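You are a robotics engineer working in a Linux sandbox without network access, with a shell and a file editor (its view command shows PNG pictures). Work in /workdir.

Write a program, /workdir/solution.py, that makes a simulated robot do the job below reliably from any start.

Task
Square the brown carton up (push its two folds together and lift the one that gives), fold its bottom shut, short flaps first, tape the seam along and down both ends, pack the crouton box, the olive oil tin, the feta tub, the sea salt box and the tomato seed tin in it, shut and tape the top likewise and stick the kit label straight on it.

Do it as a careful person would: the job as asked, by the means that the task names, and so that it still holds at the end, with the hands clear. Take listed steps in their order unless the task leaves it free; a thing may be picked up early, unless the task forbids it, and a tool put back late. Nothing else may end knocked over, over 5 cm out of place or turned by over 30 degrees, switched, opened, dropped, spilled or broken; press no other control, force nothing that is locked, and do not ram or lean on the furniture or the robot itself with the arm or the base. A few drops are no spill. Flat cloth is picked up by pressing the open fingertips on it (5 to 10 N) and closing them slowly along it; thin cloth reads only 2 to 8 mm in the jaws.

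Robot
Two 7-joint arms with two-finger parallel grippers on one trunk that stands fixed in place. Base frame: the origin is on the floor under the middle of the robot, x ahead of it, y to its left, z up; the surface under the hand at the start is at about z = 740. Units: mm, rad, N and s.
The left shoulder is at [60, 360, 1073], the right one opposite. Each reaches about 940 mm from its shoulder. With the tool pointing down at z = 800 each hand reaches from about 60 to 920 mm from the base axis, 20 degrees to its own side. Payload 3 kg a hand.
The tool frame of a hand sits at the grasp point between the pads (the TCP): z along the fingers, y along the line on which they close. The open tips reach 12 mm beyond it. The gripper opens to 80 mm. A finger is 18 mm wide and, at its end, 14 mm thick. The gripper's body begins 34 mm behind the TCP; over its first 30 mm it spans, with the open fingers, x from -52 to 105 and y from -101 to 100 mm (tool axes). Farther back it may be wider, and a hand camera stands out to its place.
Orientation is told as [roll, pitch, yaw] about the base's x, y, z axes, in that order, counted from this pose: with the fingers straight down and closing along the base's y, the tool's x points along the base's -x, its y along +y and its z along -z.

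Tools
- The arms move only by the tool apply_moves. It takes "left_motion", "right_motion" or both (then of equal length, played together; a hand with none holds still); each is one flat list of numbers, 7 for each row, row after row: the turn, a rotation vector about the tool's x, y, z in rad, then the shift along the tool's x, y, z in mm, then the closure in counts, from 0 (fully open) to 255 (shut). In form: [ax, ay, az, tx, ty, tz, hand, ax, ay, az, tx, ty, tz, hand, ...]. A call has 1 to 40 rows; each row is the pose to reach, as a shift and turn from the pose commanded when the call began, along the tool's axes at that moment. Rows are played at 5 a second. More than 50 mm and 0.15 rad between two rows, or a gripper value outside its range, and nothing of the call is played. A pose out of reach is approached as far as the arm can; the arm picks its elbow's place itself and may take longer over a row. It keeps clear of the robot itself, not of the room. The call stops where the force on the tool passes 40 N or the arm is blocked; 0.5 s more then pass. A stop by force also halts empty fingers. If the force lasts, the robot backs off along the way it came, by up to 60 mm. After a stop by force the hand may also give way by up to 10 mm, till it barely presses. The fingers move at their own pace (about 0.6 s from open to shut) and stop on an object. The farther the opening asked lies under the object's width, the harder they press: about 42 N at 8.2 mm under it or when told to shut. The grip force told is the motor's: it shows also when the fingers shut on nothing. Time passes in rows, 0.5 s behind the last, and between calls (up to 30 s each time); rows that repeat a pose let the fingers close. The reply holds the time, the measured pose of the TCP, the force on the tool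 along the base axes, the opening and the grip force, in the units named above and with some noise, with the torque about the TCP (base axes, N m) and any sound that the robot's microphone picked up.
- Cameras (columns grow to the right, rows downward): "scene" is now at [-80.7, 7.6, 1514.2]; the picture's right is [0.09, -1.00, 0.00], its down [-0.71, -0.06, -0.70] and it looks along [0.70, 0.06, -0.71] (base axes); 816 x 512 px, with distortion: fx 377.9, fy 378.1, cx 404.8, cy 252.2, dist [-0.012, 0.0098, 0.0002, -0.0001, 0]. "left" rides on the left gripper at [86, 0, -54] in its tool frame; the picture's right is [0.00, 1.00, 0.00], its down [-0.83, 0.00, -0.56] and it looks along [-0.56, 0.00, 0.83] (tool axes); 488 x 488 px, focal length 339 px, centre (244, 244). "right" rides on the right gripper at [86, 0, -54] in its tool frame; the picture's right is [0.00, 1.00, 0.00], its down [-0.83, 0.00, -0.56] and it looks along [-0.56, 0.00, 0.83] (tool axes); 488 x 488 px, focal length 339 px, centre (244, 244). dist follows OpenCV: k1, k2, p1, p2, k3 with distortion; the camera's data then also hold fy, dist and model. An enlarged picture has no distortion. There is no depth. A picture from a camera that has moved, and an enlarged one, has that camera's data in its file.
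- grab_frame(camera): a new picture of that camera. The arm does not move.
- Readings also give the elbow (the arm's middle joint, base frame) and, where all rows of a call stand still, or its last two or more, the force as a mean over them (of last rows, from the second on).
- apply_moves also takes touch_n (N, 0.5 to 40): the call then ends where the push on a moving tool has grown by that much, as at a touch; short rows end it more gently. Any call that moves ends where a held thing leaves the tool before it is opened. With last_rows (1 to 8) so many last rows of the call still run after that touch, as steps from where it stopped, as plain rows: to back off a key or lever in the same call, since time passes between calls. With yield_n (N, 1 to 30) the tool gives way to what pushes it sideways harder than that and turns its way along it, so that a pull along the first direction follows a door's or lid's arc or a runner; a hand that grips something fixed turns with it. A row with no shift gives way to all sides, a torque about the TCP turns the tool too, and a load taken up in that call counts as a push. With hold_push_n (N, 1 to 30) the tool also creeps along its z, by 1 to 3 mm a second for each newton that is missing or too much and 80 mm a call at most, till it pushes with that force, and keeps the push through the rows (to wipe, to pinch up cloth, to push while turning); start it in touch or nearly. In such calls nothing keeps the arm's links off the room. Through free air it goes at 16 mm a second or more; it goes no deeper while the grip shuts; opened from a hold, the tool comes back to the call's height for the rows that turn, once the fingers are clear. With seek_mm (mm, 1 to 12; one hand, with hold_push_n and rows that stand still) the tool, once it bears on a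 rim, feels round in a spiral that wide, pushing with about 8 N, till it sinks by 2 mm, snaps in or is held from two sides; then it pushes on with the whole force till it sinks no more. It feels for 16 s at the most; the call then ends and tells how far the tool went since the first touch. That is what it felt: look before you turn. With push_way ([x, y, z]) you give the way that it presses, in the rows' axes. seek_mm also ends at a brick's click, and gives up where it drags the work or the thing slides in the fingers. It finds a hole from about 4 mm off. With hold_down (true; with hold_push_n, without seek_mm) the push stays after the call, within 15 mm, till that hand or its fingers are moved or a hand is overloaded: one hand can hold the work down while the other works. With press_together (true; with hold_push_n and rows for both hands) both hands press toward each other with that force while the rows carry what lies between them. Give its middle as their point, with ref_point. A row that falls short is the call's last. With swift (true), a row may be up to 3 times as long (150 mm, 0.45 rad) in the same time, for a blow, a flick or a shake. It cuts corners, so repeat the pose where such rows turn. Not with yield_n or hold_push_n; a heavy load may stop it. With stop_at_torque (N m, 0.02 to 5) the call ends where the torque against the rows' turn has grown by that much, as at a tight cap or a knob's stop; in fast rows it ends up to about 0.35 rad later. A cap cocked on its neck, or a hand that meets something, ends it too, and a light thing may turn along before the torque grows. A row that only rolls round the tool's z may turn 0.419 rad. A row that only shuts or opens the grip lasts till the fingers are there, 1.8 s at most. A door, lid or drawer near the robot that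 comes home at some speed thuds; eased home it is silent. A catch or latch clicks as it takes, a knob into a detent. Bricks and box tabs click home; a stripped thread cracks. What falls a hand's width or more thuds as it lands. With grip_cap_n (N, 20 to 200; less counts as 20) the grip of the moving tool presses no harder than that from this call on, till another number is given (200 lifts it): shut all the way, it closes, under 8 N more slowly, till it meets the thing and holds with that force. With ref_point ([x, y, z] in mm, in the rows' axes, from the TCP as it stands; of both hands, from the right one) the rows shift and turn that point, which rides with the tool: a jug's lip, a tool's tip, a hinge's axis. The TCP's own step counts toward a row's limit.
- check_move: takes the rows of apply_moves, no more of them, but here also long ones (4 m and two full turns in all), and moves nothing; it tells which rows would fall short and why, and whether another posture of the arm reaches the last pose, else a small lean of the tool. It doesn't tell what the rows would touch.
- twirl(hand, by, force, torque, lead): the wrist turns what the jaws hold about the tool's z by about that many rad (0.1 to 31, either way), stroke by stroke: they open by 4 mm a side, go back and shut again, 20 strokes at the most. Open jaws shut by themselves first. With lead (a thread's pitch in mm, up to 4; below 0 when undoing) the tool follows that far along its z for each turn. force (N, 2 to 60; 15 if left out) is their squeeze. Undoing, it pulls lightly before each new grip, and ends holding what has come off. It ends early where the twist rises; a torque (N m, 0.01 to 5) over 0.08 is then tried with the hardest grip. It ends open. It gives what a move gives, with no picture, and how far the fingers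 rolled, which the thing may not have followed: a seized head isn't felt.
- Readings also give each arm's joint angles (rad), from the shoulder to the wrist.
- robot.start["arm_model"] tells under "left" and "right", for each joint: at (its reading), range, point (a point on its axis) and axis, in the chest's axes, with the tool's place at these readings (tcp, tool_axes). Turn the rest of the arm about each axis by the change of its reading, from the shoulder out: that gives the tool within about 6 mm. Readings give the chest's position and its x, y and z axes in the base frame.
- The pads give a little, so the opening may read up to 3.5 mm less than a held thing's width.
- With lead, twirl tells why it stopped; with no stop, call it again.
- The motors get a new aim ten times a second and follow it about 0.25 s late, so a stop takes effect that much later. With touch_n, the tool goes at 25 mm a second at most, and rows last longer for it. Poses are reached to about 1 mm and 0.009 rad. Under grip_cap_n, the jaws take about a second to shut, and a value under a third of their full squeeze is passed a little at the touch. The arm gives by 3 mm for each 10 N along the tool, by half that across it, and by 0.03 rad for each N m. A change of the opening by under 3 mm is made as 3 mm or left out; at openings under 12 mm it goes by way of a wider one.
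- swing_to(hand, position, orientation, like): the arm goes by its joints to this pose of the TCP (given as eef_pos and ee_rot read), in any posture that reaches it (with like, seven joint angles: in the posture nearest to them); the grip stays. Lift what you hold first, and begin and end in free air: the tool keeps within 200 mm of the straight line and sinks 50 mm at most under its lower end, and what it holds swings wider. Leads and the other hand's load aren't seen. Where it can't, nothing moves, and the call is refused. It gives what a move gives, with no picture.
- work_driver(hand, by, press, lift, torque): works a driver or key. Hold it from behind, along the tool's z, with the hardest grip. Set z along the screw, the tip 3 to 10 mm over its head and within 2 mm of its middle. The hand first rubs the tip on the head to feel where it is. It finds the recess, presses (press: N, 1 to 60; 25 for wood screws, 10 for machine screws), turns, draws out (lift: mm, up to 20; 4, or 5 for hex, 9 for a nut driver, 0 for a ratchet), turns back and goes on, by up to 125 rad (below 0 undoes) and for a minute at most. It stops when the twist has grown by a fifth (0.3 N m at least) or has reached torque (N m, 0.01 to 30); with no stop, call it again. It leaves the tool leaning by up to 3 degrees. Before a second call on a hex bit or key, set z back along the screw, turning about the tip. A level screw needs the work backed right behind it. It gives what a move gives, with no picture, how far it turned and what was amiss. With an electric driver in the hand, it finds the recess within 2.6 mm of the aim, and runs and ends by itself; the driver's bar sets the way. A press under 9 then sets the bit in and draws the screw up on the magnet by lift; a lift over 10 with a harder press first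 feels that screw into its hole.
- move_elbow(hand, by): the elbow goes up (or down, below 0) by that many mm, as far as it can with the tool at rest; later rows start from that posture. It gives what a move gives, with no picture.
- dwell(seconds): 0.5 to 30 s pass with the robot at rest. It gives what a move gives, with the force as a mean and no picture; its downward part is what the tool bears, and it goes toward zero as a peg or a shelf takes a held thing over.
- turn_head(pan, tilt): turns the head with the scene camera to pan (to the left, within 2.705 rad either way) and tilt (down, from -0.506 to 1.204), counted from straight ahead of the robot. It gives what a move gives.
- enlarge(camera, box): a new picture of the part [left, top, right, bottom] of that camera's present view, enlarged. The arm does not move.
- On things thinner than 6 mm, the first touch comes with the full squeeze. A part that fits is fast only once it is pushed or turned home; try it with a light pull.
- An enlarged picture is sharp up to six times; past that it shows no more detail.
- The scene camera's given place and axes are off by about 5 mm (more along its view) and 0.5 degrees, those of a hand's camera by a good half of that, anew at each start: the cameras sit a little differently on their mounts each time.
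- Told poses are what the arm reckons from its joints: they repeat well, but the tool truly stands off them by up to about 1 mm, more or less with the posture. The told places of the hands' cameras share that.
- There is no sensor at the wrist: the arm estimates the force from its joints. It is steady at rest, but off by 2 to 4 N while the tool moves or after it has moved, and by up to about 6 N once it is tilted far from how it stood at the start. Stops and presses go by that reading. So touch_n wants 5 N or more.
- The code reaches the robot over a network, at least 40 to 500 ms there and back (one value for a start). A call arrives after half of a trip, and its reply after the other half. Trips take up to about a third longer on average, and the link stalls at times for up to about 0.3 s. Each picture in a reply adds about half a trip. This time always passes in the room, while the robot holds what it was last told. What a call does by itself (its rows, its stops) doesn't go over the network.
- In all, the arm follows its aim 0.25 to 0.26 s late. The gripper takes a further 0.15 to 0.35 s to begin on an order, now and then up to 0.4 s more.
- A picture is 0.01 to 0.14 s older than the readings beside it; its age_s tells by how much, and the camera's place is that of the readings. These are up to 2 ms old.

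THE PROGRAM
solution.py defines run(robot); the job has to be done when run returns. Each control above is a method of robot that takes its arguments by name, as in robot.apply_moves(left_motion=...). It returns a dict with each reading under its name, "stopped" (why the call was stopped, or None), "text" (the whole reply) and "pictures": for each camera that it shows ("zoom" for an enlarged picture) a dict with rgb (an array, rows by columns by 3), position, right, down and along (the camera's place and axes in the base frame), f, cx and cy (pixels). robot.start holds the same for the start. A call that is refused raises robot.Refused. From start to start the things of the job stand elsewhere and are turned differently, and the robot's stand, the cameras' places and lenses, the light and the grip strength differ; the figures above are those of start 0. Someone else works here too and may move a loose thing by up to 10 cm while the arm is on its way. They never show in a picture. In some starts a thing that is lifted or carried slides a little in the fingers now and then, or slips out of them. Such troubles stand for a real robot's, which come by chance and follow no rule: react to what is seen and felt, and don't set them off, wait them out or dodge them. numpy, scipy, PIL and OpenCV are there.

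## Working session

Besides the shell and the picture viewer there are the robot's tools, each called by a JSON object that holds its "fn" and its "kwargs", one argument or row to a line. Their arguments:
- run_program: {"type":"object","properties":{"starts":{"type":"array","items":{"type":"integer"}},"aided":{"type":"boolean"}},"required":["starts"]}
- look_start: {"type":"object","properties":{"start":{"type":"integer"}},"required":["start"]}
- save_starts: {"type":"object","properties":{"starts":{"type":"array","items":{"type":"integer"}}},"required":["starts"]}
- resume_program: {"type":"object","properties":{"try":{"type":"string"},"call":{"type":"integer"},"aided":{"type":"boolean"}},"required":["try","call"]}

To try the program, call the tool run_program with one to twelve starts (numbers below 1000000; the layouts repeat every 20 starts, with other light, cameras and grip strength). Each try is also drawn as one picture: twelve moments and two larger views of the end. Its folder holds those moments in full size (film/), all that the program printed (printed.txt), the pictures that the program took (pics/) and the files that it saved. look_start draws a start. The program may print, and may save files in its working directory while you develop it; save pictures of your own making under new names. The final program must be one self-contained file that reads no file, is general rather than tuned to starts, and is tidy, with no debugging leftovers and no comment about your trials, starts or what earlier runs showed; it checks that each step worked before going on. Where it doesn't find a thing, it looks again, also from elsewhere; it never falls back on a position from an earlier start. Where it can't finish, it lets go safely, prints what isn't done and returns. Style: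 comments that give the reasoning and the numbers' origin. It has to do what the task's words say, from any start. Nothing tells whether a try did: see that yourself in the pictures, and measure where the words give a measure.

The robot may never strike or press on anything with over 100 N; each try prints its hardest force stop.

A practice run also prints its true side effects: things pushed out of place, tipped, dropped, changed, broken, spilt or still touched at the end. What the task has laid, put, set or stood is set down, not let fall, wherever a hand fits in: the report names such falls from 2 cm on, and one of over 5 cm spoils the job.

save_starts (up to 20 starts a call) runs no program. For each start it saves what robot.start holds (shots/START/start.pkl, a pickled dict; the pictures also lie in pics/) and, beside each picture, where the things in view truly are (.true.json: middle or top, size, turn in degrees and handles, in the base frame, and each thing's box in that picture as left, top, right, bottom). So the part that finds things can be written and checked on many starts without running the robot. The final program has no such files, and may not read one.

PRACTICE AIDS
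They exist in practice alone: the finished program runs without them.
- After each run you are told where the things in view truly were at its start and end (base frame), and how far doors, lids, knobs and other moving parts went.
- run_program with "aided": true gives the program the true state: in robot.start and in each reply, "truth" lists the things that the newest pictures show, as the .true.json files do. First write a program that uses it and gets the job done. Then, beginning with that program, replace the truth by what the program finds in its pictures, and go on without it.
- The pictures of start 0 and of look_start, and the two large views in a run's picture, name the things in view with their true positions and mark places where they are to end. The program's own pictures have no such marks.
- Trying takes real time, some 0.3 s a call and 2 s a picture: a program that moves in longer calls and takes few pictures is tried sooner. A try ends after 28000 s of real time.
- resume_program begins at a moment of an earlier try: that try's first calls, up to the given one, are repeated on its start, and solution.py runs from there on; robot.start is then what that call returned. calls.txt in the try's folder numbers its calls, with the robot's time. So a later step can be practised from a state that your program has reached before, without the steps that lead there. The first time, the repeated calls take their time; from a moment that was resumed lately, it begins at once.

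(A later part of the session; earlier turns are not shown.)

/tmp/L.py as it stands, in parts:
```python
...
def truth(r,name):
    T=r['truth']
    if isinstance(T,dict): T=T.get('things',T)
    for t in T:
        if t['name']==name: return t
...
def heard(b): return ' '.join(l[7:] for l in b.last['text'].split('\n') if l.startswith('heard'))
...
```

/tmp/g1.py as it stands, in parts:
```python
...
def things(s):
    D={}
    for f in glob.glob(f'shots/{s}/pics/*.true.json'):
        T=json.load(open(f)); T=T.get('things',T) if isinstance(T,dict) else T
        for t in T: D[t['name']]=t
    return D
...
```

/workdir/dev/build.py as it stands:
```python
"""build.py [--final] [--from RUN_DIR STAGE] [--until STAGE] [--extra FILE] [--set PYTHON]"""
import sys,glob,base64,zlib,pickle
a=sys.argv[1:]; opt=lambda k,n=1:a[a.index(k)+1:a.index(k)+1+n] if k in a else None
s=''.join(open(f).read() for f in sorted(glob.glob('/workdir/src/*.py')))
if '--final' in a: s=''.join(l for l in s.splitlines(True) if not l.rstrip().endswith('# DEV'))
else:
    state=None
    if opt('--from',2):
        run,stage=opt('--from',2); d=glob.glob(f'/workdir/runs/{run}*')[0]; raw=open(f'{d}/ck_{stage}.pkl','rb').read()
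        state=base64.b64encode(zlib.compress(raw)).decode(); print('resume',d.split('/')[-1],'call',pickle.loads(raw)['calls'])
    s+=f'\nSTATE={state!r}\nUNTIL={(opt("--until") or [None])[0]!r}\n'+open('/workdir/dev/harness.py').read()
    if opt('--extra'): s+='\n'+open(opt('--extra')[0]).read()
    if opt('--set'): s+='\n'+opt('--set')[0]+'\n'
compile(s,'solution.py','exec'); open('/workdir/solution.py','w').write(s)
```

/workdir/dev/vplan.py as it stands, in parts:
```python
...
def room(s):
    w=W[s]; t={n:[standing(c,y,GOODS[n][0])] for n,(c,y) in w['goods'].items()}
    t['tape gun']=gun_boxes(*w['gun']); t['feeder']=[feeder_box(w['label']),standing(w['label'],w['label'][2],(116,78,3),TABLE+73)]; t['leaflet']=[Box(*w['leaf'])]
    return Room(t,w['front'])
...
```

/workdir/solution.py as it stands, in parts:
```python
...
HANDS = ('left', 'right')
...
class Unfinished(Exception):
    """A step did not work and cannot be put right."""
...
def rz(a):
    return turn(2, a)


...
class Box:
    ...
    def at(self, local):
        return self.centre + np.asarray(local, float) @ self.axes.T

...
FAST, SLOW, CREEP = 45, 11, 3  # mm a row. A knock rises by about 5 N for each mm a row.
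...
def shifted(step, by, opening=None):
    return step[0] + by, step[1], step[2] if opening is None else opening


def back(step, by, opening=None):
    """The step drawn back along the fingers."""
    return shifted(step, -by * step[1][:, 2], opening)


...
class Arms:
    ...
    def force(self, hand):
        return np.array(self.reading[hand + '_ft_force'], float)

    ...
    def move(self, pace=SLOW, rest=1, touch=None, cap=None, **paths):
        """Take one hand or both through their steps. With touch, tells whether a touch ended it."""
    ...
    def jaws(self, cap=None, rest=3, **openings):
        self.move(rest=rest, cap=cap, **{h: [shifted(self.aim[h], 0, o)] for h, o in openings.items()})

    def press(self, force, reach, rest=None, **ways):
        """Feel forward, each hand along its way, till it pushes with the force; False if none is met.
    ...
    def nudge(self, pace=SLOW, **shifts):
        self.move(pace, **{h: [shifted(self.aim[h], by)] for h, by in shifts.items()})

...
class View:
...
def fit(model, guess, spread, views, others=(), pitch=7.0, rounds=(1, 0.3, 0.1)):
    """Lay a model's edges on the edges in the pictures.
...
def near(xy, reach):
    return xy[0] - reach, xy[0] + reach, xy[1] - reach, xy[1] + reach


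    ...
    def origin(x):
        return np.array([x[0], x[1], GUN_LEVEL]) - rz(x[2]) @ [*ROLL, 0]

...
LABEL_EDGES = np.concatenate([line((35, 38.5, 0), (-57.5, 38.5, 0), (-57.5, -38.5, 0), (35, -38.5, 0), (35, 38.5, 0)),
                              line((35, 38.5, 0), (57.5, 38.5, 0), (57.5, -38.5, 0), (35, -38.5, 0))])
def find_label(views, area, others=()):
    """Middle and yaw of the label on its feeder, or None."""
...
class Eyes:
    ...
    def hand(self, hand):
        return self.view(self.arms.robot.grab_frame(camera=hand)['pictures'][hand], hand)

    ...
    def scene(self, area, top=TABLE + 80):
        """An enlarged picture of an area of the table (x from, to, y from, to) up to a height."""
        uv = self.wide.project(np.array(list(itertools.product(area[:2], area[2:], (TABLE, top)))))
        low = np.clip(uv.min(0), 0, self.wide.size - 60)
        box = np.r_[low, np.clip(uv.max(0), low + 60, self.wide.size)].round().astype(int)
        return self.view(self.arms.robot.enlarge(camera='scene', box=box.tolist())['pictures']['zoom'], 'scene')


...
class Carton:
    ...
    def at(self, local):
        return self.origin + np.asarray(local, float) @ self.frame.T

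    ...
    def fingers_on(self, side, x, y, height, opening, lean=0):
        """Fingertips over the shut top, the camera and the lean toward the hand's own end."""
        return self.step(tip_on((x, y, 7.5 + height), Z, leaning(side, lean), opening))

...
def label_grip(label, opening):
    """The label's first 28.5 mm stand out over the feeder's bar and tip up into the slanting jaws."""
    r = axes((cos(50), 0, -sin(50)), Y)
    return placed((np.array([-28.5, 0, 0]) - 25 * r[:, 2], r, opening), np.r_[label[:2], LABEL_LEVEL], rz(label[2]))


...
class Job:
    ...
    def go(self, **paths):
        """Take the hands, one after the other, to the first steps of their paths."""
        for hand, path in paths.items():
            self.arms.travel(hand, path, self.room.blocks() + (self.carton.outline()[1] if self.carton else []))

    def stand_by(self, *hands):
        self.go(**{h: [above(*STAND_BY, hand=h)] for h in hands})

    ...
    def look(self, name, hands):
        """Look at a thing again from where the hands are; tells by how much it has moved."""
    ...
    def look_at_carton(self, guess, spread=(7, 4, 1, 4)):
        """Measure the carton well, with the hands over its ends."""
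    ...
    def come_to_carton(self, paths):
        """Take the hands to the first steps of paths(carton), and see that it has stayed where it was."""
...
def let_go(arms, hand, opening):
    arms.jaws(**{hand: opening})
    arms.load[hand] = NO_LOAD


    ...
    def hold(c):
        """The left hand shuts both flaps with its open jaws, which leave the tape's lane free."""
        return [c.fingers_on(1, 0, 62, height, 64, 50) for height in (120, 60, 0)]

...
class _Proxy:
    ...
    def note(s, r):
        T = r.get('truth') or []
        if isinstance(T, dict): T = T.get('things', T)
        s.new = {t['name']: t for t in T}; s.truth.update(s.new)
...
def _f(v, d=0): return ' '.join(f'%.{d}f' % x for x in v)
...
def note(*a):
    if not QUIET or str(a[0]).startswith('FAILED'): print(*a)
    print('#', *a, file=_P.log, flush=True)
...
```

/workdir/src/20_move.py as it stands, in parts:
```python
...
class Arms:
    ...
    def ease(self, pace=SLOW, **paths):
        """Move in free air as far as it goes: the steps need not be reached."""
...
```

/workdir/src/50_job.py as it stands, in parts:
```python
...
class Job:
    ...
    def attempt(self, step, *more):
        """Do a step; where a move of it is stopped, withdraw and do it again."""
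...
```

```bash
cd /workdir && cat src/70_pack.py src/35_find.py
```

```text
# ---------------------------------------------------------------------------------------------
# Turning the carton upright and packing it

def turn_upright(job):
    arms, c = job.arms, job.carton
    job.look_round()
    height, before, after = job.room.for_turning(np.array([[*c.xy, c.yaw]]))
    note('turn', height, *[f'[{_f(c.place)}] {c.cost:.0f} {c.hinder or ""}' for c in (before, after)])  # DEV
    for name in GOODS:
        if name in before.hinder | after.hinder:
            job.attempt(set_aside, name, np.r_[before.zone, after.zone])
    goal = Carton(after.place[:2], after.place[2], False, -c.skew)

    def grip(gap, up=0):
        return wall_grip(np.r_[c.xy, height + up], c.yaw, 0, gap)

    job.go(**pair([grip(18, 130)] + turn_over(c, goal, height)))
    if job.see_carton(HANDS) > 7:
        job.look_at_carton(job.carton)
        raise Stopped('the carton has been moved')
    job.carton = c
    arms.move(25, **pair([grip(18, 35)]))
    arms.move(**pair([grip(12), grip(6)]))
    free = {h: arms.force(h) for h in HANDS}
    arms.move(CREEP, **pair([grip(-3.3)]))
    note('wall grip', [_f((arms.force(h) - free[h]) @ c.frame) for h in HANDS])  # DEV
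    *way, stood = turn_over(c, goal, height)
    arms.move(18, **pair(way + [[shifted(s, 35 * Z) for s in stood]]))
    arms.move(**pair([[shifted(s, 8 * Z) for s in stood]]))
    arms.move(CREEP, **pair([stood]))
    apart = {h: SIDE[h] * goal.frame @ Y for h in HANDS}
    arms.nudge(6, **{h: 18 * apart[h] for h in HANDS})
    arms.nudge(25, **{h: 130 * Z + 20 * apart[h] for h in HANDS})
    job.look_at_carton(goal)


FLOOR = TABLE + 2 * CARD  # on the short flaps; between them the floor is one layer lower
RIM = TABLE + 98  # the underside of the short flaps when they are shut
LOWEST = TABLE + 44  # with the grasp point any lower, the wrist would sit on the open flaps


def see_packed(job, name, hand, expected=None):
    """Look down into the carton for one of the goods, and note where it lies in it."""
    job.packed.pop(name, None)
    job.go(**{hand: [job.carton.inside(0, CARRY_LEVEL, job.arms.aim[hand][2])]})
    job.see_carton([hand])
    c, views, box = job.carton, job.views[:1], None
    walls = [standing(np.multiply(out, (SHORT / 2 + 60, LONG / 2 + 60)), 0, (*(420 - 300 * np.abs(out)), 185))
             for out in ((1, 0), (-1, 0), (0, 1), (0, -1))]  # thick, to shut out all that lies round the carton
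    others = [c.box(b) for b in walls + list(job.packed.values())]
    if expected:
        expected = c.box(expected)
        size, foot = 2 * expected.half, expected.centre[2] - expected.half[2]
        x, quality = fit(good_model(size, foot), (*expected.centre[:2], expected.yaw()), (5, 5, 6), views, others)
        box = standing(x, x[2], size, foot) if quality > 0.58 else None
        note('expected', name, 'q%.2f' % quality)  # DEV
    box = box or find_good(name, views, near(c.xy, 150), others, [FLOOR - 2] + [top_of(b) for b in job.packed.values()])
    if box:
        job.packed[name] = Box((box.centre - np.r_[c.xy, 0]) @ c.frame, c.frame.T @ box.axes, 2 * box.half)
    t = _P.truth[name]; note('packed', name, name in job.packed and _f([*job.packed[name].centre, job.packed[name].yaw(), 2 * job.packed[name].half[2]]), 'true', _f((np.array(t['centre']) - c.origin * (1, 1, 0)) @ c.frame), round(t['yaw'] - c.yaw), t['tilt'])  # DEV
    return name in job.packed


def top_of(box):
    return box.centre[2] + box.half[2]


def push_to_end(job, hand, end, box):
    """The hand is too long to reach the ends; but jaws that open behind a thing push it there."""
    arms, c = job.arms, job.carton
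    width, over = 2 * box.half[1], top_of(box) + 20
    arms.move(20, **{hand: [c.inside(0, over + 20, arms.aim[hand][2])]})
    arms.jaws(cap=200, **{hand: 0})
    arms.move(**{hand: [c.inside(-end * 26, over, 0, -end * 10)]})
    if not arms.move(touch=9, **{hand: [c.inside(-end * 26, LOWEST, 0, -end * 10)]}):
        last = end * (LONG / 2 - 4 - width - 54)  # a finger's outer face is 54 from the middle of the open jaws
        arms.move(6, **{hand: [c.inside(0, LOWEST, 0)] + [c.inside(last * u, LOWEST, 80 * u) for u in np.linspace(0, 1, 12)]})
        arms.move(6, **{hand: [c.inside(0, LOWEST + 5, 60)]})
    return standing((26, end * (LONG / 2 - 4 - width / 2)), 0, 2 * box.half, FLOOR)


def lower_in(job, hand, end):
    """Set the thing down in the middle, on what lies there, or a little toward an end. Returns its block."""
    arms, held = job.arms, job.grip[hand]
    floor = max([FLOOR - CARD * (end == 0)] + [top_of(b) for b in job.packed.values()
                                              if b.distance(np.array([26, end * 20, b.centre[2]])) < 12])
    level = max(LOWEST, floor + held.centre[2] + held.half[2])
    c = job.come_to_carton(lambda c: {hand: [c.inside(0, CARRY_LEVEL, 0), c.inside(0, level, 0)]})
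    arms.move(25, **{hand: [c.inside(0, TABLE + 180, 0)]})
    # Its fingers may have let the thing slide down, so the hand feels for the floor.
    if not arms.move(touch=9, **{hand: [c.inside(0, level + 24, 0), c.inside(end * 20, level + 10, 0, end * 9)]}):
        arms.move(CREEP, touch=7, **{hand: [c.inside(end * 20, level, 0, end * 9)]})
    note('lowered', 'level %.1f' % level, _f(arms.pose(hand)[0], 1), _f(arms.force(hand) @ c.frame), _f(arms.joints(hand), 1))  # DEV
    if arms.pose(hand)[0][2] > level + 19:
        raise Stopped('something is in the way in the carton')
    job.let_go(hand, 2 * held.half[1] + 12)
    return standing((26, end * 28), 0, 2 * held.half, floor)


def put_in(job, name, end):
    """Pack one of the goods, unless it is there already, and see that it lies where it should."""
    arms, hand = job.arms, hand_for(job.seen[name])
    job.stand_by(*[h for h in HANDS if h != hand and abs(arms.aim[h][0][1]) < 400])
    lost = name not in job.room.things and name not in job.held.values()
    if not (lost and see_packed(job, name, hand)):
        hand = pick(job, name)
        box = lower_in(job, hand, end)
        if end:
            box = push_to_end(job, hand, end, box)
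        arms.move(20, **{hand: [job.carton.inside(0, z, arms.aim[hand][2]) for z in (top_of(box) + 30, CARRY_LEVEL)]})
        if not see_packed(job, name, hand, box):
            raise Stopped(f'the {name} is not in the carton')
    if top_of(job.packed[name]) > RIM:
        raise Unfinished(f'the {name} stands too high in the carton')


def pack(job):
    """The two long things go to the ends; the other three are stacked between them, 90 mm high."""
    for name, end in zip(GOODS, (1, -1, 0, 0, 0)):
        if name not in job.packed:
            job.attempt(put_in, name, end)


# ---------------------------------------------------------------------------------------------
# The things of the job. Sizes were measured in pictures from several sides.

# Length, width and height; hue, its tolerance and the saturation that counts. Feta is white.
GOODS = {
    'crouton box': ((100, 54, 40), (39, 18, 0.42)),
    'olive oil tin': ((90, 50, 32), (95, 36, 0.2)),
    'feta tub': ((70, 52, 36), None),
    'sea salt box': ((70, 46, 32), (211, 30, 0.2)),
    'tomato seed tin': ((60, 42, 22), (3, 18, 0.13)),
}
WHOLE_TABLE = (220, 900, -760, 760)


def near(xy, reach):
    return xy[0] - reach, xy[0] + reach, xy[1] - reach, xy[1] + reach


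def line(*points):
    p = np.array(points, float)
    return np.stack([p[:-1], p[1:]], 1)


def ring(centre, radius, count):
    """A level circle as a polygon whose sides cut it evenly."""
    a = np.linspace(0, 360, count + 1)
    return line(*(np.array(centre) + radius / cos(180 / count) ** (2 / 3) * np.c_[cos(a), sin(a), 0 * a]))


def oblong(cells, middle, size):
    return (np.abs(cells - middle) - np.array(size) / 2).max(-1)


def match(layers, grid, reach, yaws, count=3):
    """The best places (x, y, yaw, score) for shapes that are filled and have a bare rim.

    layers: pairs of a map over the grid and a function that gives the distance from the shape.
    """
    step = grid[1, 0, 0] - grid[0, 0, 0]
    n = int((reach + 16) / step)
    cells = np.stack(np.meshgrid(*[np.arange(-n, n + 1) * step] * 2, indexing='ij'), -1)
    scores = np.zeros((len(yaws),) + grid.shape[:2], np.float32)
    for (i, yaw), (image, shape) in itertools.product(enumerate(yaws), layers):
        out = shape(cells @ rz(yaw)[:2, :2])
        fill, rim = out < 0, (out > 4) & (out < 16)
        kernel = (fill / fill.sum() - rim / rim.sum()).astype(np.float32)
        scores[i] += cv2.filter2D(image, -1, kernel, borderType=cv2.BORDER_CONSTANT) / len(layers)
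    best, turned, found = scores.max(0), scores.argmax(0), []
    for _ in range(count):
        i = np.unravel_index(best.argmax(), best.shape)
        found.append((*grid[i][:2], yaws[turned[i]], best[i]))
        best[norm(grid[..., :2] - grid[i][:2]) < 50] = -1
    return [f for f in found if f[3] > max(0.08, 0.25 * found[0][3])]


def best_fit(model, places, spread, views, others, least, turns=(0,), pitch=7.0):
    """The numbers (x, y, yaw) of the place where both colour and edges agree best, or None; and how well."""
    best, top = None, 0
    for (*guess, filled), extra in itertools.product(places, turns):
        x, quality = fit(model, np.add(guess, (0, 0, extra)), spread, views, others, pitch)
        if DEBUG: DEBUG.append((quality, filled))  # DEV
        if quality > least and quality * min(filled / 0.2, 1) > top:
            best, top = x, quality * min(filled / 0.2, 1)
    return best, top


DEBUG = []  # DEV


def good_model(size, foot):
    def model(x):
        # Edges are rounded by about 1 mm, and a frame is printed 2.5 mm inside the top's outline.
        box = standing(x, x[2], np.subtract(size, (1.6, 1.6, 0.4)), foot)
        frame = np.array([(1, 1), (1, -1), (-1, -1), (-1, 1), (1, 1)]) * (np.array(size[:2]) / 2 - 2.5)
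        return np.concatenate([box.edges(), line(*box.at(np.c_[frame, [size[2] / 2] * 5]))]), [box]

    return model


def find_good(name, views, area, others=(), feet=(TABLE,)):
    """The block of one of the goods, or None. It stands at one of these levels, on whichever face."""
    (length, width, height), hue = GOODS[name]
    if name == 'crouton box' and TABLE not in feet:
        hue = 29, 18, 0.65  # in the carton's brown light only its saturation tells it from the card
    best, top = None, 0
    for size, foot in itertools.product(((length, width, height), (length, height, width), (width, height, length)), feet):
        grid = plane_grid(*area, 4.0, foot + size[2])
        image = mean_of_views(views, grid, (lambda v, p: colour(v, p, *hue)) if hue else whiteness, others)
        for box in others:
            image[box.distance(grid - Z * size[2] / 2) < -3] = 0
        places = match([(image, lambda c: oblong(c, 0, size[:2]))], grid, np.hypot(*size[:2]) / 2, np.arange(0, 180, 10), 5)
        places = [p for p in places if TABLE in feet or p[3] > 0.3]  # the carton's shades pass for red
        # The sides have the top's colour, so a squat box can seem turned by a quarter.
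        x, quality = best_fit(good_model(size, foot), places, (5, 5, 7), views, others, 0.48, (0, 90))
        quality += 0.05 * (size[2] == height)  # it seldom lies otherwise than flat
        if x is not None and quality > top:
            best, top = standing(x, x[2], size, foot), quality
        if top > 0.7:
            break
    return best


# The flat carton in its own axes: the flaps for the bottom toward -x, the folds at y = +-206.5.
# Seen from above are a short wall (left of the slots at y = 35) and a long wall.
FLAT_EDGES = np.concatenate([
    line((-48, 206.5, 746), (48, 206.5, 746)), line((-48, -206.5, 752), (48, -206.5, 752)),
    *[line((55 * s, -202.6, 752.6), (137.3 * s, -202.6, 752.6), (137.3 * s, 33, 752.6), (55 * s, 33, 752.6))
      for s in (1, -1)],
    *[line((55 * s, 203, 747), (133.7 * s, 203, 747), (133.7 * s, 37, 752.6), (55 * s, 37, 752.6)) for s in (1, -1)]])


def flat_block(flat):
    return standing(flat, flat[2], (275, 413, 13))


def card(view, points):
    """Card is some 12 degrees yellower than the wood."""
    return colour(view, points, WOOD + 13, 9, 0.14)


def find_flat(views, area, others=()):
    """Middle and yaw of the flat carton, or None."""
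    grid = plane_grid(*area, 6.0, TABLE + 10)
    image = mean_of_views(views, grid, card, others)
    places = match([(image, lambda c: oblong(c, 0, (272, 410)))], grid, 250, np.arange(-90, 90, 4), 2)
    return best_fit(lambda x: (FLAT_EDGES @ rz(x[2]).T + [x[0], x[1], 0], []), places, (7, 7, 2.5), views, others,
                    0.5, pitch=12)[0]


# The tape gun lies on its side plate. Its axes: the origin in the middle of the roller, x from the
# handle to the roller, y toward the roll and the blade, z up from the plate.
GUN_LEVEL = TABLE + 29
ROLL = np.array([-105, 60.0])
HANDLE = Box((-230.5, 32.7, 0), np.eye(3), (129, 21, 30))
GUN_EDGES = np.concatenate([ring((*ROLL, 24.5), 37, 16), ring((*ROLL, 24.5), 54.3, 20), ring((0, 0, 26), 12.4, 8),
                            HANDLE.edges(False)])
GUN_BOXES = [Box((*ROLL, 0), rz(a), (101, 42, 50)) for a in (0, 45, 90, 135)] + [
    Box((*ROLL, 0), np.eye(3), (28, 28, 58)), Box(HANDLE.centre, np.eye(3), (132, 24, 34)),
    Box((-35, 15, 0), rz(-20), (100, 36, 54)), Box((-130, 35, -27), np.eye(3), (135, 50, 4))]

GUN_BALLS = np.array([[0, 0, 0, 35], [*ROLL, 0, 62], [-50, 25, 0, 45], [-220, 33, 0, 25], [-275, 33, 0, 25]])


def gun_boxes(origin, frame):
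    return [Box(origin + frame @ b.centre, frame @ b.axes, 2 * b.half) for b in GUN_BOXES]


def find_gun(views, area, others=()):
    """The gun's origin and axes as it lies on the table, or None. Hub and handle are mint green."""
    grid = plane_grid(*area, 4.0, GUN_LEVEL + 20)
    image = mean_of_views(views, grid, lambda v, p: colour(v, p, 142, 36, 0.1), others)
    layers = [(image, lambda c: norm(c) - 37), (image, lambda c: oblong(c, HANDLE.centre[:2] - ROLL, (129, 22)))]

    def origin(x):
        return np.array([x[0], x[1], GUN_LEVEL]) - rz(x[2]) @ [*ROLL, 0]

    def model(x):
        o, frame = origin(x), rz(x[2])
        return o + GUN_EDGES @ frame.T, [Box(o + frame @ HANDLE.centre, frame, 2 * HANDLE.half)]

    x = best_fit(model, match(layers, grid, 200, np.arange(-180, 180, 5), 2), (4, 4, 3), views, others, 0.45)[0]
    return None if x is None else (origin(x), rz(x[2]))


# The label lies on its feeder, x from its free end to its green band; the feeder's middle is 26 mm
# along x from the label's.
LABEL_LEVEL = TABLE + 75
LABEL_EDGES = np.concatenate([line((35, 38.5, 0), (-57.5, 38.5, 0), (-57.5, -38.5, 0), (35, -38.5, 0), (35, 38.5, 0)),
                              line((35, 38.5, 0), (57.5, 38.5, 0), (57.5, -38.5, 0), (35, -38.5, 0))])


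def find_label(views, area, others=()):
    """Middle and yaw of the label on its feeder, or None."""
    grid = plane_grid(*area, 4.0, LABEL_LEVEL)
    layers = [(mean_of_views(views, grid, whiteness, others), lambda c: oblong(c, (-11, 0), (92, 76))),
              (mean_of_views(views, grid, lambda v, p: colour(v, p, 112, 40, 0.15), others),
               lambda c: oblong(c, (46, 0), (22, 76)))]
    return best_fit(lambda x: (LABEL_EDGES @ rz(x[2]).T + [x[0], x[1], LABEL_LEVEL], []),
                    match(layers, grid, 70, np.arange(-180, 180, 8)), (4, 4, 5), views, others, 0.5)[0]


def label_boxes(label):
    """The label and its feeder."""
    return [standing(label, label[2], (116, 78, 3), LABEL_LEVEL - 2),
            standing(label[:2] + (rz(label[2]) @ [26, 0, 0])[:2], label[2], (118, 120, 75))]


def find_front(views, others):
    """x of the table's front edge. The scene camera also sees the lower edge of the 30 mm top."""
    def model(x):
        top = Box((x[0] + 300, 0, TABLE - 15), rz(x[1]), (600, 1000, 30))
        return np.concatenate([line(top.at((-300, -450, z)), top.at((-300, 450, z))) for z in (-15, 15)]), [top]

    fits = [fit(model, (x, 0), (12, 0.5), views, others, 25, (1, 0.2)) for x in range(220, 500, 40)]
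    return max(fits, key=lambda f: f[1])[0][0]


def leaflet_box(x):
    """The leaflet is an A3 sheet that leans back by 27 degrees; x tells its foot's middle and its yaw."""
    frame = rz(x[2]) @ ry(27)
    return Box(np.r_[x[:2], TABLE + 2] + frame @ (60, 0, 148.5), frame, (120, 420, 297))


def find_leaflet(views, area, others=()):
    """The block of the leaflet and its stand, or None."""
    def model(x):
        return line(*leaflet_box(x).at(np.array([(-1, 1, 1), (-1, 1, -1), (-1, -1, -1), (-1, -1, 1), (-1, 1, 1)])
                                       * (60, 210, 148.5))), []

    # From the robot's head the sheet covers the table behind its foot.
    grid = plane_grid(max(area[0], 500), area[1] + 300, *area[2:], 8.0, TABLE)
    image = mean_of_views([v for v in views if v.camera == 'scene'], grid, whiteness)
    places = match([(image, lambda c: oblong(c, (30, 0), (60, 440)))], grid, 230, np.arange(-21, 22, 3), 4)
    x = best_fit(model, places, (8, 12, 2), views, others, 0.4, pitch=15)[0]
    return None if x is None else leaflet_box(x)


def find_clutter(views, known, front):
    """Points over the things on the table that are no part of the job: no picture shows wood there."""
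    grid = plane_grid(front + 20, 900, -850, 850, 5.0, TABLE)
    bare, seen = np.zeros((2,) + grid.shape[:2], bool)
    for v in views:
        shown = v.shows(grid)
        _, s, light = np.moveaxis(sample(v.hsv, v.project(grid)), -1, 0)
        bare |= shown & (colour(v, grid, WOOD + 1, 9, 0.12) > 0.8) & (s < 0.6) & (light > 0.2)
        seen |= shown
    for box in known:
        bare |= box.distance(grid + Z) < 25
    return grid[::2, ::2][ndimage.binary_opening(seen & ~bare, np.ones((5, 5)))[::2, ::2]]


# For each thing: how to find it, the blocks that it fills, and how far it reaches from the first one.
THINGS = {
    'flat carton': (find_flat, lambda flat: [flat_block(flat)], 260),
    'tape gun': (find_gun, lambda gun: gun_boxes(*gun), 210),
    'kit label': (find_label, label_boxes, 80),
    'leaflet': (find_leaflet, lambda box: [box], 300),
    **{name: (functools.partial(find_good, name), lambda box: [box], 70) for name in GOODS},
}
```

```bash
cd /workdir && cat src/32_fit.py src/38_eyes.py src/45_plan.py && sed -n 1,75p src/30_view.py
```

```text
def colour(view, points, hue, width, pale=0.2):
    """0 to 1: how well the picture has this hue at the points. Glare only takes saturation away."""
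    h, s, _ = np.moveaxis(sample(view.hsv, view.project(points)), -1, 0)
    return np.clip(2 - 2 * np.abs(wrap(h - hue)) / width, 0, 1) * np.clip(s / pale - 0.5, 0, 1)


def whiteness(view, points):
    _, s, v = np.moveaxis(sample(view.hsv, view.project(points)), -1, 0)
    return np.clip(2.5 - s / 0.1, 0, 1) * np.clip((v - 0.45) / 0.2, 0, 1)


def mean_of_views(views, points, measure, boxes=()):
    """Mean of measure(view, points) over the pictures that show each point; 0 where none does."""
    total, count = np.zeros((2,) + points.shape[:-1], np.float32)
    for v in views:
        seen = v.shows(points, boxes)
        if seen.any():
            total[seen] += measure(v, points[seen])
            count += seen
    return total / np.maximum(count, 1)


def fit(model, guess, spread, views, others=(), pitch=7.0, rounds=(1, 0.3, 0.1)):
    """Lay a model's edges on the edges in the pictures.

    model(numbers) gives edges (pairs of ends) and the blocks that can hide them. The numbers are
    sought within about twice the spread. Returns them and the share of the seen edges that lie on
    an edge of a picture.
    """
    x, spread = np.array(guess, float), np.array(spread, float)
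    rng = np.random.default_rng(0)
    ends = model(x)[0]
    counts = np.maximum(1, norm(ends[:, 1] - ends[:, 0]) // pitch).astype(int)
    which = np.repeat(np.arange(len(ends)), counts)
    part = np.concatenate([(np.arange(n) + 0.5) / n for n in counts])[:, None]
    half, quality = 40, 0.0  # a profile across an edge has 2 * half + 1 samples

    def points(numbers):
        e, blocks = model(numbers)
        return e[which, 0] * (1 - part) + e[which, 1] * part, unit(e[which, 1] - e[which, 0]), blocks

    for scale in rounds:
        p, along, blocks = points(x)
        moved = [points(x + 0.01 * d)[0] for d in np.diag(spread * scale)]
        slopes, peaks, steps = [], [], []
        for v in views:
            seen = v.shows(p, list(blocks) + list(others))
            uv = v.project(p[seen])
            tangent = v.project(p[seen] + along[seen]) - uv
            # An edge seen end on tells nothing.
            long = norm(tangent) > 0.3 * v.f / norm(p[seen] - v.eye)
            if long.sum() < 4:
                continue
            seen[seen], uv, tangent = long, uv[long], unit(tangent[long])
            across = tangent[:, ::-1] * [1, -1]
            slope = np.stack([((v.project(m[seen]) - uv) * across).sum(1) for m in moved], 1) / 0.01
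            step = max(0.25, 2.5 * np.percentile(norm(slope), 90) / half)
            line = uv[:, None] + across[:, None] * (np.arange(-half, half + 1) * step)[:, None]
            shift = across[:, None] * max(0.8, step * 0.6)
            jump = sum(sample(v.log, line + shift + t * tangent[:, None]) - sample(v.log, line - shift + t * tangent[:, None])
                       for t in (-2, 0, 2)) / 3
            strength = norm(jump)
            crest = strength >= ndimage.maximum_filter1d(strength, 3, axis=1)
            peaks.append(crest * strength ** 2 / (strength ** 2 + 0.12 ** 2))
            slopes.append(slope / step)
            steps.append(np.full(len(slope), step))
        if not slopes:
            return x, 0.0
        slopes, peaks, steps = np.concatenate(slopes), np.concatenate(peaks), np.concatenate(steps)
        rows, reach = np.arange(len(slopes)), np.arange(-12, 13)
        width = 4.0 if scale == rounds[-1] else 2.5
        pull = np.exp(ndimage.grey_dilation(np.log(peaks + 1e-4), structure=-0.5 * (reach[None] / width) ** 2))
        pull[:, [0, -1]] = pull.mean()

        def score(d):
            at = np.clip(d @ slopes.T + half, 0, 2 * half - 1e-6)
            i = at.astype(int)
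            return (pull[rows, i] * (i + 1 - at) + pull[rows, i + 1] * (at - i)).mean(1)

        # Draw trials, then draw again round the best of them, ever closer.
        trials = np.r_[np.zeros((1, len(x))), rng.normal(0, 1, (500 if scale == 1 else 150, len(x)))]
        for size in (0.4, 0.25, 0.15, 0.08, 0.04, 0.02):
            best = trials[np.argsort(-score(trials))[:6]]
            trials = np.r_[best, np.repeat(best, 20, 0) + rng.normal(0, size, (120, len(x)))]
        scores = score(trials)
        x, quality = x + trials[scores.argmax()] * spread * scale, scores.max()
    return x, quality


class Eyes:
    """Takes pictures, with the mounts' errors and the colour casts taken off and the robot masked."""

    BALL = unit(np.array([p for p in itertools.product((-1, 0, 1), repeat=3) if any(p)])) * 1.15

    def __init__(self, arms):
        self.arms, self.mounts, self.tints, self.wide = arms, {}, {}, None

    def robot_parts(self):
        for hand in HANDS:
            p, r = self.arms.pose(hand)
            for centre, radius in zip(arm_balls(self.arms.joints(hand), hand), ARM_RADII):
                yield centre + radius * self.BALL
            yield MIRROR[hand] @ SHOULDER + (85, 110, 130) * self.BALL
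            for points in ([b.at(Box.CORNERS * (b.half + 2)) for b in HAND_BOXES]
                           + [finger(self.arms.opening(hand), s) * (1.3, 1, 1) for s in (1, -1)]):
                yield p + points @ r.T

    def view(self, picture, camera):
        v = View(picture, camera).mount(self.mounts.get(camera, np.zeros(6))).tint(self.tints.get(camera, 0))
        for points in self.robot_parts():
            ahead = points[(points - v.eye) @ v.axes[:, 2] > 40]
            if len(ahead) > 2:
                cv2.fillConvexPoly(v.screen, cv2.convexHull(v.project(ahead).astype(np.int32)), 1)
        v.screen = cv2.dilate(v.screen, np.ones((9, 9)))
        return v

    def hand(self, hand):
        return self.view(self.arms.robot.grab_frame(camera=hand)['pictures'][hand], hand)

    def aim_head(self):
        """Turn the head to the table once; the scene camera's error is known for this place alone."""
        self.arms.take(self.arms.robot.turn_head(pan=0, tilt=0.85))
        self.wide = View(self.arms.robot.grab_frame(camera='scene')['pictures']['scene'], 'scene')

    def scene(self, area, top=TABLE + 80):
        """An enlarged picture of an area of the table (x from, to, y from, to) up to a height."""
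        uv = self.wide.project(np.array(list(itertools.product(area[:2], area[2:], (TABLE, top)))))
        low = np.clip(uv.min(0), 0, self.wide.size - 60)
        box = np.r_[low, np.clip(uv.max(0), low + 60, self.wide.size)].round().astype(int)
        return self.view(self.arms.robot.enlarge(camera='scene', box=box.tolist())['pictures']['zoom'], 'scene')


# ---------------------------------------------------------------------------------------------
# Choosing where to work

ROOM_NEEDED = 14  # between a hand and a thing: twice what the pictures and the arm may be off
WRIST_SKIN = np.array([(48 * cos(a), 48 * sin(a), z) for a in range(0, 360, 20) for z in range(-240, -110, 20)])


def underside(steps, boxes=()):
    """The lowest points, one for each 8 mm square, of the hands at the steps and of the blocks."""
    p = np.concatenate([np.r_[hand_points(s), s[0] + WRIST_SKIN @ s[1].T] for s in steps] + [skin(b) for b in boxes])
    p = p[p[:, 2].argsort()]
    return p[np.unique((p[:, :2] / 8).round(), axis=0, return_index=True)[1]]


def spread_out(points, places):
    """Points given about the origin, at each of the places (x, y, yaw)."""
    return points @ np.swapaxes(rz(places[:, 2]), 1, 2) + np.c_[places[:, :2], 0 * places[:, 2]][:, None]


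def grid_of(xs, ys, yaws):
    return np.array(list(itertools.product(xs, ys, yaws)), float)


def margin(paths):
    """The least margin of the arms along paths, given as pairs of a hand and its steps."""
    least = 1
    for hand, path in paths:
        found = chains(filled([path], 80, 0.3)[0], hand, ())[1]
        least = min(least, found.max() if len(found) else -1)
        if least < 0:
            break
    return least


def shutting_paths(c):
    yield 'left', [c.push(1, 0, 30), c.push(1, 90)]
    yield 'right', [placed(GUN_GRIP, *c.gun(*way)) for way in TAPE_WAY]
    yield from ((h, c.folding(SIDE[h])) for h in HANDS)


def grasp(box, turned=0, along=0, depth=17, spare=14):
    """Jaws from above across one of the goods, their tips this far below its top."""
    return box.at((along, 0, box.half[2] + 12 - depth)), box.axes @ rz(turned) @ DOWN, min(80, 2 * box.half[1] + spare)


class Choice:
    """A place with its cost, the goods that are in the way there, and the room that is needed."""

    def __init__(self, place, cost, hinder, zone):
        self.place, self.cost, self.hinder, self.zone = place, cost, hinder, zone


class Room:
    """What stands on the table, as lists of blocks by name, and the choice of places between it."""

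    def __init__(self, things, front):
        self.things, self.front = things, front

    def without(self, *names):
        return Room({name: boxes for name, boxes in self.things.items() if name not in names}, self.front)

    def blocks(self):
        return [box for boxes in self.things.values() for box in boxes]

    def gap(self, points):
        return min(box.distance(points).min() for box in self.blocks())

    def crowding(self, points, places, need=ROOM_NEEDED):
        """For each thing, by how much it is too near to the points at each of the places."""
        short = {}
        for name, boxes in self.things.items():
            gap = np.full(len(places), float(need))
            for box in boxes:
                low = points[points[:, 2] < box.corners()[:, 2].max() + need]
                if len(low):
                    close = np.flatnonzero(norm(places[:, :2] - box.centre[:2])
                                           < norm(low[:, :2]).max() + norm(box.half) + need)
                    for i in np.array_split(close, len(close) // 100 + 1):
                        gap[i] = np.minimum(gap[i], box.distance(spread_out(low, places[i])).min(1, initial=need))
            short[name] = need - gap
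        return short

    def sweeping(self, size, start, places):
        """Like crowding, for a block that is slid to the places. It may stay as near as it lies now."""
        rim = skin(standing((0, 0), 0, size))
        rim = rim[(oblong(rim[:, :2], 0, size[:2]) > -1) & (rim[:, 2] > TABLE + size[2] - 1)]
        rim[:, 2] = TABLE + 10
        now = self.crowding(rim, start[None], 8)
        along = [self.crowding(rim, start + (places - start) * part, 8) for part in (0.2, 0.4, 0.7, 1)]
        return {name: 6 * np.maximum(0, np.max([a[name] for a in along], 0) - now[name] - 1) for name in now}

    def overhang(self, places, size):
        """The cost of standing with a footprint of this size within 15 mm of the table's edge."""
        depth = size[0] / 2 * np.abs(cos(places[:, 2])) + size[1] / 2 * np.abs(sin(places[:, 2]))
        return 20 * np.maximum(0, self.front + 15 + depth - places[:, 0])

    def choose(self, places, cost, zone, paths, *more):
        """The cheapest place. Too little room costs, and so does a margin in the joints under 0.2 rad.

        To set one of the goods aside costs as much as 100. more: further results of crowding.
        """
        short = self.crowding(zone, places)
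        for name, s in itertools.chain(*(m.items() for m in more)):
            short[name] = np.maximum(short[name], s)
        for name, s in short.items():
            cost = cost + (np.where(s > 3, 100, 10 * s) if name in GOODS else 15 * s + 3 * s * s)
        best, least = None, np.inf
        for i in np.argsort(cost)[:150]:
            if cost[i] >= least:
                break
            m = margin(paths(places[i]))
            if m > 0.03 and cost[i] + 600 * max(0, 0.2 - m) < least:
                best, least = i, cost[i] + 600 * max(0, 0.2 - m)
        if best is None:
            raise Unfinished('there is no room on the table to work in')
        return Choice(places[best], least, {name for name in short if name in GOODS and short[name][best] > 3},
                      spread_out(zone, places[best:best + 1])[0])

    def for_squaring(self, flat):
        """Where to square the carton, which can be slid there."""
        places = np.r_[[flat], flat * (1, 1, 0) + grid_of(range(-200, 61, 20), range(-120, 221, 20),
                                                          np.unique([-8, 0, 8, round(flat[2])]))]
        way = norm((places - flat) * (1, 1, 2))
        steps = [s for angle in (2, 20, 55, 75, 100, 126) for s in folds((0, 0, 0), angle)] + folds((0, 0, 0), 2, gap=9)
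        choice = self.choose(places, 0.3 * way + 30 * (way > 0) + self.overhang(places, (130, 413)), underside(steps),
                             lambda p: pair([folds(p, angle) for angle in (2, 55, 90, 126)]).items(),
                             self.sweeping((275, 413, 13), flat, places))
        choice.zone = np.concatenate([choice.zone] + [skin(flat_block(p)) for p in np.linspace(flat, choice.place, 4)])
        return choice

    def for_carton(self, height, bottom_up, places=None):
        """Where the carton is to stand before or after it is turned over with a grip at this height."""
        if places is None:
            places = grid_of(range(470, 691, 20), range(-240, 141, 20), range(0, 31, 5))
        c = Carton((0, 0), 0, bottom_up)
        roll, level = (0, height) if bottom_up else (180, 2 * TABLE + 190 - height)
        zone = underside([s for gap in (0, 20) for s in wall_grip(Z * level, 0, roll, gap)],
                         [standing((0, 0), 0, (200, 262, 10)), standing((0, 0), 0, (310, 250, 10), TABLE + 180)])
        # By the time that the top is shut the goods are inside, and for the tape the gun is in the hand.
        folding = self.without(*GOODS).crowding(underside(c.folding(1) + c.folding(-1) + [c.push(1, 0, 30)]), places)
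        guns = [c.gun(*way) for way in TAPE_WAY]
        taping = self.without('tape gun', *GOODS).crowding(
            underside([placed(GUN_GRIP, *g) for g in guns], [b for g in guns for b in gun_boxes(*g)]), places)

        def paths(p):
            there = Carton(p[:2], p[2], bottom_up)
            yield from shutting_paths(there)
            yield from pair(turn_over(there, there, height)).items()

        # The arms have most freedom with the carton about here.
        cost = norm((places - (575, -60, 18)) * (0.25, 0.1, 1.5)) + self.overhang(places, (2 * FLANK, 2 * END))
        return self.choose(places, cost, zone, paths, folding, taping)

    def for_turning(self, start=None):
        """The height of the grip, and the places before and after the carton is turned over."""
        options = []
        for height in (850, 865, 880):
            after = self.for_carton(height, False)
            options.append((height, self.without(*after.hinder).for_carton(height, True, start), after))
        return min(options, key=lambda o: o[1].cost + o[2].cost)

    def for_tube(self, goal):
        """Where to stand the tube on end, before it is squared and carried to its goal."""
        places = goal * (1, 1, 0) + grid_of(range(-80, 81, 20), range(-100, 101, 20), range(20, 51, 10))
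        zone = underside([s for steps in tube_release((0, 0), 0) for s in steps],
                         [standing((0, 0), -44, (200, 300, 10)), standing((0, 0), -64, (130, 385, 10))])
        cost = norm((places - np.r_[goal[:2], 45]) * (0.2, 0.2, 1)) + self.overhang(places - (0, 0, 44), (200, 300))
        return self.choose(places, cost, zone, lambda p: pair(tube_turn(p[:2], p[2]) + tube_release(p[:2], p[2])).items())

    def for_good(self, box, avoid, sliding=False):
        """A place (x, y, yaw) near one of the goods where it can be grasped, clear of the points to avoid."""
        start = np.r_[box.centre[:2], box.yaw()]
        if sliding:
            places = start + grid_of(range(-120, 121, 15), range(-120, 121, 15), [0])
        else:
            places = start + grid_of(range(-300, 301, 25), range(-300, 301, 25), range(-60, 91, 30))
        own = standing((0, 0), 0, 2 * box.half)
        short = [self.crowding(underside([grasp(own, turned)], [own]), places) for turned in (0, 180)]
        cost = 50 * np.minimum(*[sum(s.values()) for s in short]) + norm((places - start) * (1, 1, 0.3))
        if sliding:
            cost += 20 * sum(self.sweeping(2 * box.half, start, places).values())
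        rim = spread_out(own.corners()[::2] * (1, 1, 0) + TABLE * Z, places)
        rim = np.concatenate([rim, (rim + rim[:, [1, 3, 0, 2]]) / 2], 1)
        nearest = cKDTree(avoid[avoid[:, 2] < TABLE + 60][:, :2]).query(rim[..., :2])[0].min(1)
        cost += 30 * np.maximum(0, 35 - nearest) + self.overhang(places, 2 * box.half + 30)
        # A hand reaches well up to 700 mm from its shoulder.
        cost += 10 * np.maximum(0, np.hypot(places[:, 0] - SHOULDER[0], np.abs(places[:, 1]) + SHOULDER[1]) - 700)
        return places[cost.argmin()]


# ---------------------------------------------------------------------------------------------
# Pictures and cameras

class View:
    """A picture with its camera. The mount's error, once known, is taken off the told place."""

    def __init__(self, picture, camera):
        self.camera = camera
        self.rgb = np.ascontiguousarray(picture['rgb'])
        self.f = picture['f']
        self.centre = np.array([picture['cx'], picture['cy']])
        self.told = (np.array(picture['position'], float),
                     Rotation.from_matrix(np.c_[picture['right'], picture['down'], picture['along']]).as_matrix())
        self.eye, self.axes = self.told
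        self.size = np.array(self.rgb.shape[1::-1])
        smooth = cv2.GaussianBlur(self.rgb.astype(np.float32), (0, 0), 0.7)
        self.log = np.log(smooth + 25)  # an edge then has the same step in sun and in shade
        self.hsv = cv2.cvtColor(smooth / 255, cv2.COLOR_RGB2HSV)
        self.screen = np.zeros(self.rgb.shape[:2], np.float32)  # 1 where the robot is in the way

    def tint(self, shift):
        self.hsv[..., 0] -= shift
        return self

    def mount(self, error):
        """error: shift (mm) and rotation vector (rad) in the camera's own axes."""
        eye, a = self.told
        self.eye, self.axes = eye + a @ error[:3], a @ rotmat(error[3:])
        return self

    def project(self, points):
        d = (np.asarray(points, float) - self.eye) @ self.axes
        return self.centre + self.f * d[..., :2] / np.maximum(d[..., 2:], 1e-3)

    def rays(self, uv):
        d = (np.asarray(uv, float) - self.centre) / self.f
        return unit(np.concatenate([d, np.ones_like(d[..., :1])], -1) @ self.axes.T)

    def inside(self, uv, rim=2):
        return ((uv >= rim) & (uv <= self.size - rim)).all(-1)

    def shows(self, points, boxes=()):
        """Whether points are in the picture, and hidden neither by the robot nor by the boxes."""
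        uv = self.project(points)
        seen = self.inside(uv, 3) & (sample(self.screen, uv) < 0.5)
        for box in boxes:
            seen &= ~box.hides(points, self.eye)
        return seen


def sample(image, uv):
    """Bilinear values of an image at points of any shape; the border is repeated."""
    flat = (np.asarray(uv) - PIXEL).reshape(-1, 2).astype(np.float32)
    count = len(flat)
    flat = np.concatenate([flat, np.zeros((-count % 1024, 2), np.float32)]).reshape(-1, 1024, 2)
    out = cv2.remap(image, flat, None, cv2.INTER_LINEAR, borderMode=cv2.BORDER_REPLICATE)
    return out.reshape((-1,) + image.shape[2:])[:count].reshape(np.shape(uv)[:-1] + image.shape[2:])


PIXEL = 0.5  # picture coordinates count from the corner of the first pixel, arrays from its middle


def plane_grid(x0, x1, y0, y1, step, z):
    gx, gy = np.meshgrid(np.arange(x0, x1, step), np.arange(y0, y1, step), indexing='ij')
    return np.stack([gx, gy, np.full(gx.shape, float(z))], -1)


def shared_marks(views):
    """Marks that pictures have in common: each mark's picture and place in it, and pairs of marks."""
    step, level = 0.8, TABLE + 30
    sift = cv2.SIFT_create(2000, contrastThreshold=0.015)
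    places, codes = [], []
    for v in views:
```

```bash
cd /workdir && cat > src/75_label.py <<'EOF'


# ---------------------------------------------------------------------------------------------
# The label

def take_label(job):
    arms = job.arms

    def grip(away=0, up=0):
        label = job.seen['kit label']
        return shifted(label_grip(label, 28), rz(label[2]) @ (-away, 0, up))

    for _ in range(5):
        job.go(left=[grip(60, 90), grip(25), grip(), grip(-10, 130)])
        if job.look('kit label', ['left']) > 25:
            continue
        arms.move(20, left=[grip(30, 25), grip(30, 5)])
        # The label's end sticks where it first meets the lower finger: 16 mm from its tip.
        arms.move(5, left=[grip(30, -14), grip(-1, -14), grip()])
        arms.jaws(cap=200, left=0)
        arms.move(6, left=[shifted(grip(-away, up), 0, 0) for away, up in ((0, 20), (10, 60), (10, 130))])
        arms.ease(25, left=[shifted(grip(60, 140), 0, 0)])
        # The jaws cannot feel a label; but it must be gone from the feeder.
        area = near(job.seen['kit label'], 110)
        if find_label([job.eyes.hand('left'), job.eyes.scene(area)], area) is None:
            job.room.things['feeder'] = job.room.things['kit label'][1:]
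            job.hold('left', 'kit label', None, [(0, 0, 40, 42), (0, 0, 85, 42)])
            return
        arms.jaws(left=28)
    raise Unfinished('cannot pick up the label')


def lay_label(job):
    arms = job.arms
    job.stand_by('right')
    if 'left' not in job.held:
        take_label(job)
    c = job.come_to_carton(lambda c: {'left': [c.label(0, 50), c.label(0), c.label(85.5, away=40)]})
    arms.move(left=[c.label(0, 8)])
    arms.ease(5, left=[c.label(0, -1), c.label(55, -1), c.label(68, -1)])
    arms.move(CREEP, touch=6, left=[c.label(85.5, -0.5)])
    note('laid', _f(arms.force('left') @ c.frame), arms.heard[-60:])  # DEV


def leave_label(job):
    """The glue also sticks to the lower finger, so the right hand holds the label down while that leaves."""
    arms, c = job.arms, job.carton
    holds = [c.fingers_on(-1, -42, -42, height, 30, 42) for height in (70, 0)]
    job.go(right=holds)
    arms.move(20, right=[shifted(holds[1], 10 * Z)])
    arms.move(CREEP, right=[shifted(holds[1], 3 * Z)])
    arms.press(8, 10, right=-Z)
    job.let_go('left', 12)
    arms.ease(5, left=[back(arms.aim['left'], 40)])
    arms.ease(FAST, left=[shifted(arms.aim['left'], c.frame @ (0, 80, 100))])
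    arms.nudge(right=20 * Z)


def rub_label(job):
    """Press the label on all along, and see that it lies flat and straight."""
    arms, c = job.arms, job.carton
    job.stand_by('left')
    if arms.aim['right'][0][2] > c.origin[2] + 100:
        job.go(right=[c.fingers_on(-1, -42, y, height, 30) for y, height in ((-43, 60), (43, 0))])
    for y in (-43, -14, 14, 43):
        arms.move(20, right=[c.fingers_on(-1, -42, y, height, 30) for height in (25, 10)])
        arms.move(CREEP, right=[c.fingers_on(-1, -42, y, 2, 30)])
        arms.press(8, 8, right=-Z)
        arms.nudge(right=22 * Z)
    arms.nudge(FAST, right=80 * Z)
    c = job.look_at_carton(c, (7, 4, 1, 0))
    x, quality = fit(lambda x: (c.at(LABEL_EDGES @ rz(x[2] - 90).T + (x[0], x[1], 8)), []), (-42, 0, 0), (7, 12, 5), job.views)
    t = _P.truth['kit label']; note('label', _f(x, 1), 'q%.2f' % quality, 'true', _f((np.array(t['centre']) - c.origin) @ c.frame, 1), round(t['yaw'] - c.yaw + 90, 1), t['tilt'])  # DEV
    if quality < 0.5 or abs(x[2]) > 5:
        raise Unfinished('the label does not lie flat and straight on the carton')


def stick_label(job):
    for step in (lay_label, leave_label, rub_label):
        job.attempt(step)
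    job.stand_by(*HANDS)
EOF
./py dev/build.py && python3 -m pyflakes solution.py 2>/dev/null | head; python3 -c "import ast;ast.parse(open('solution.py').read())"; wc solution.py
```

```text
  2472  15642 118114 solution.py
```

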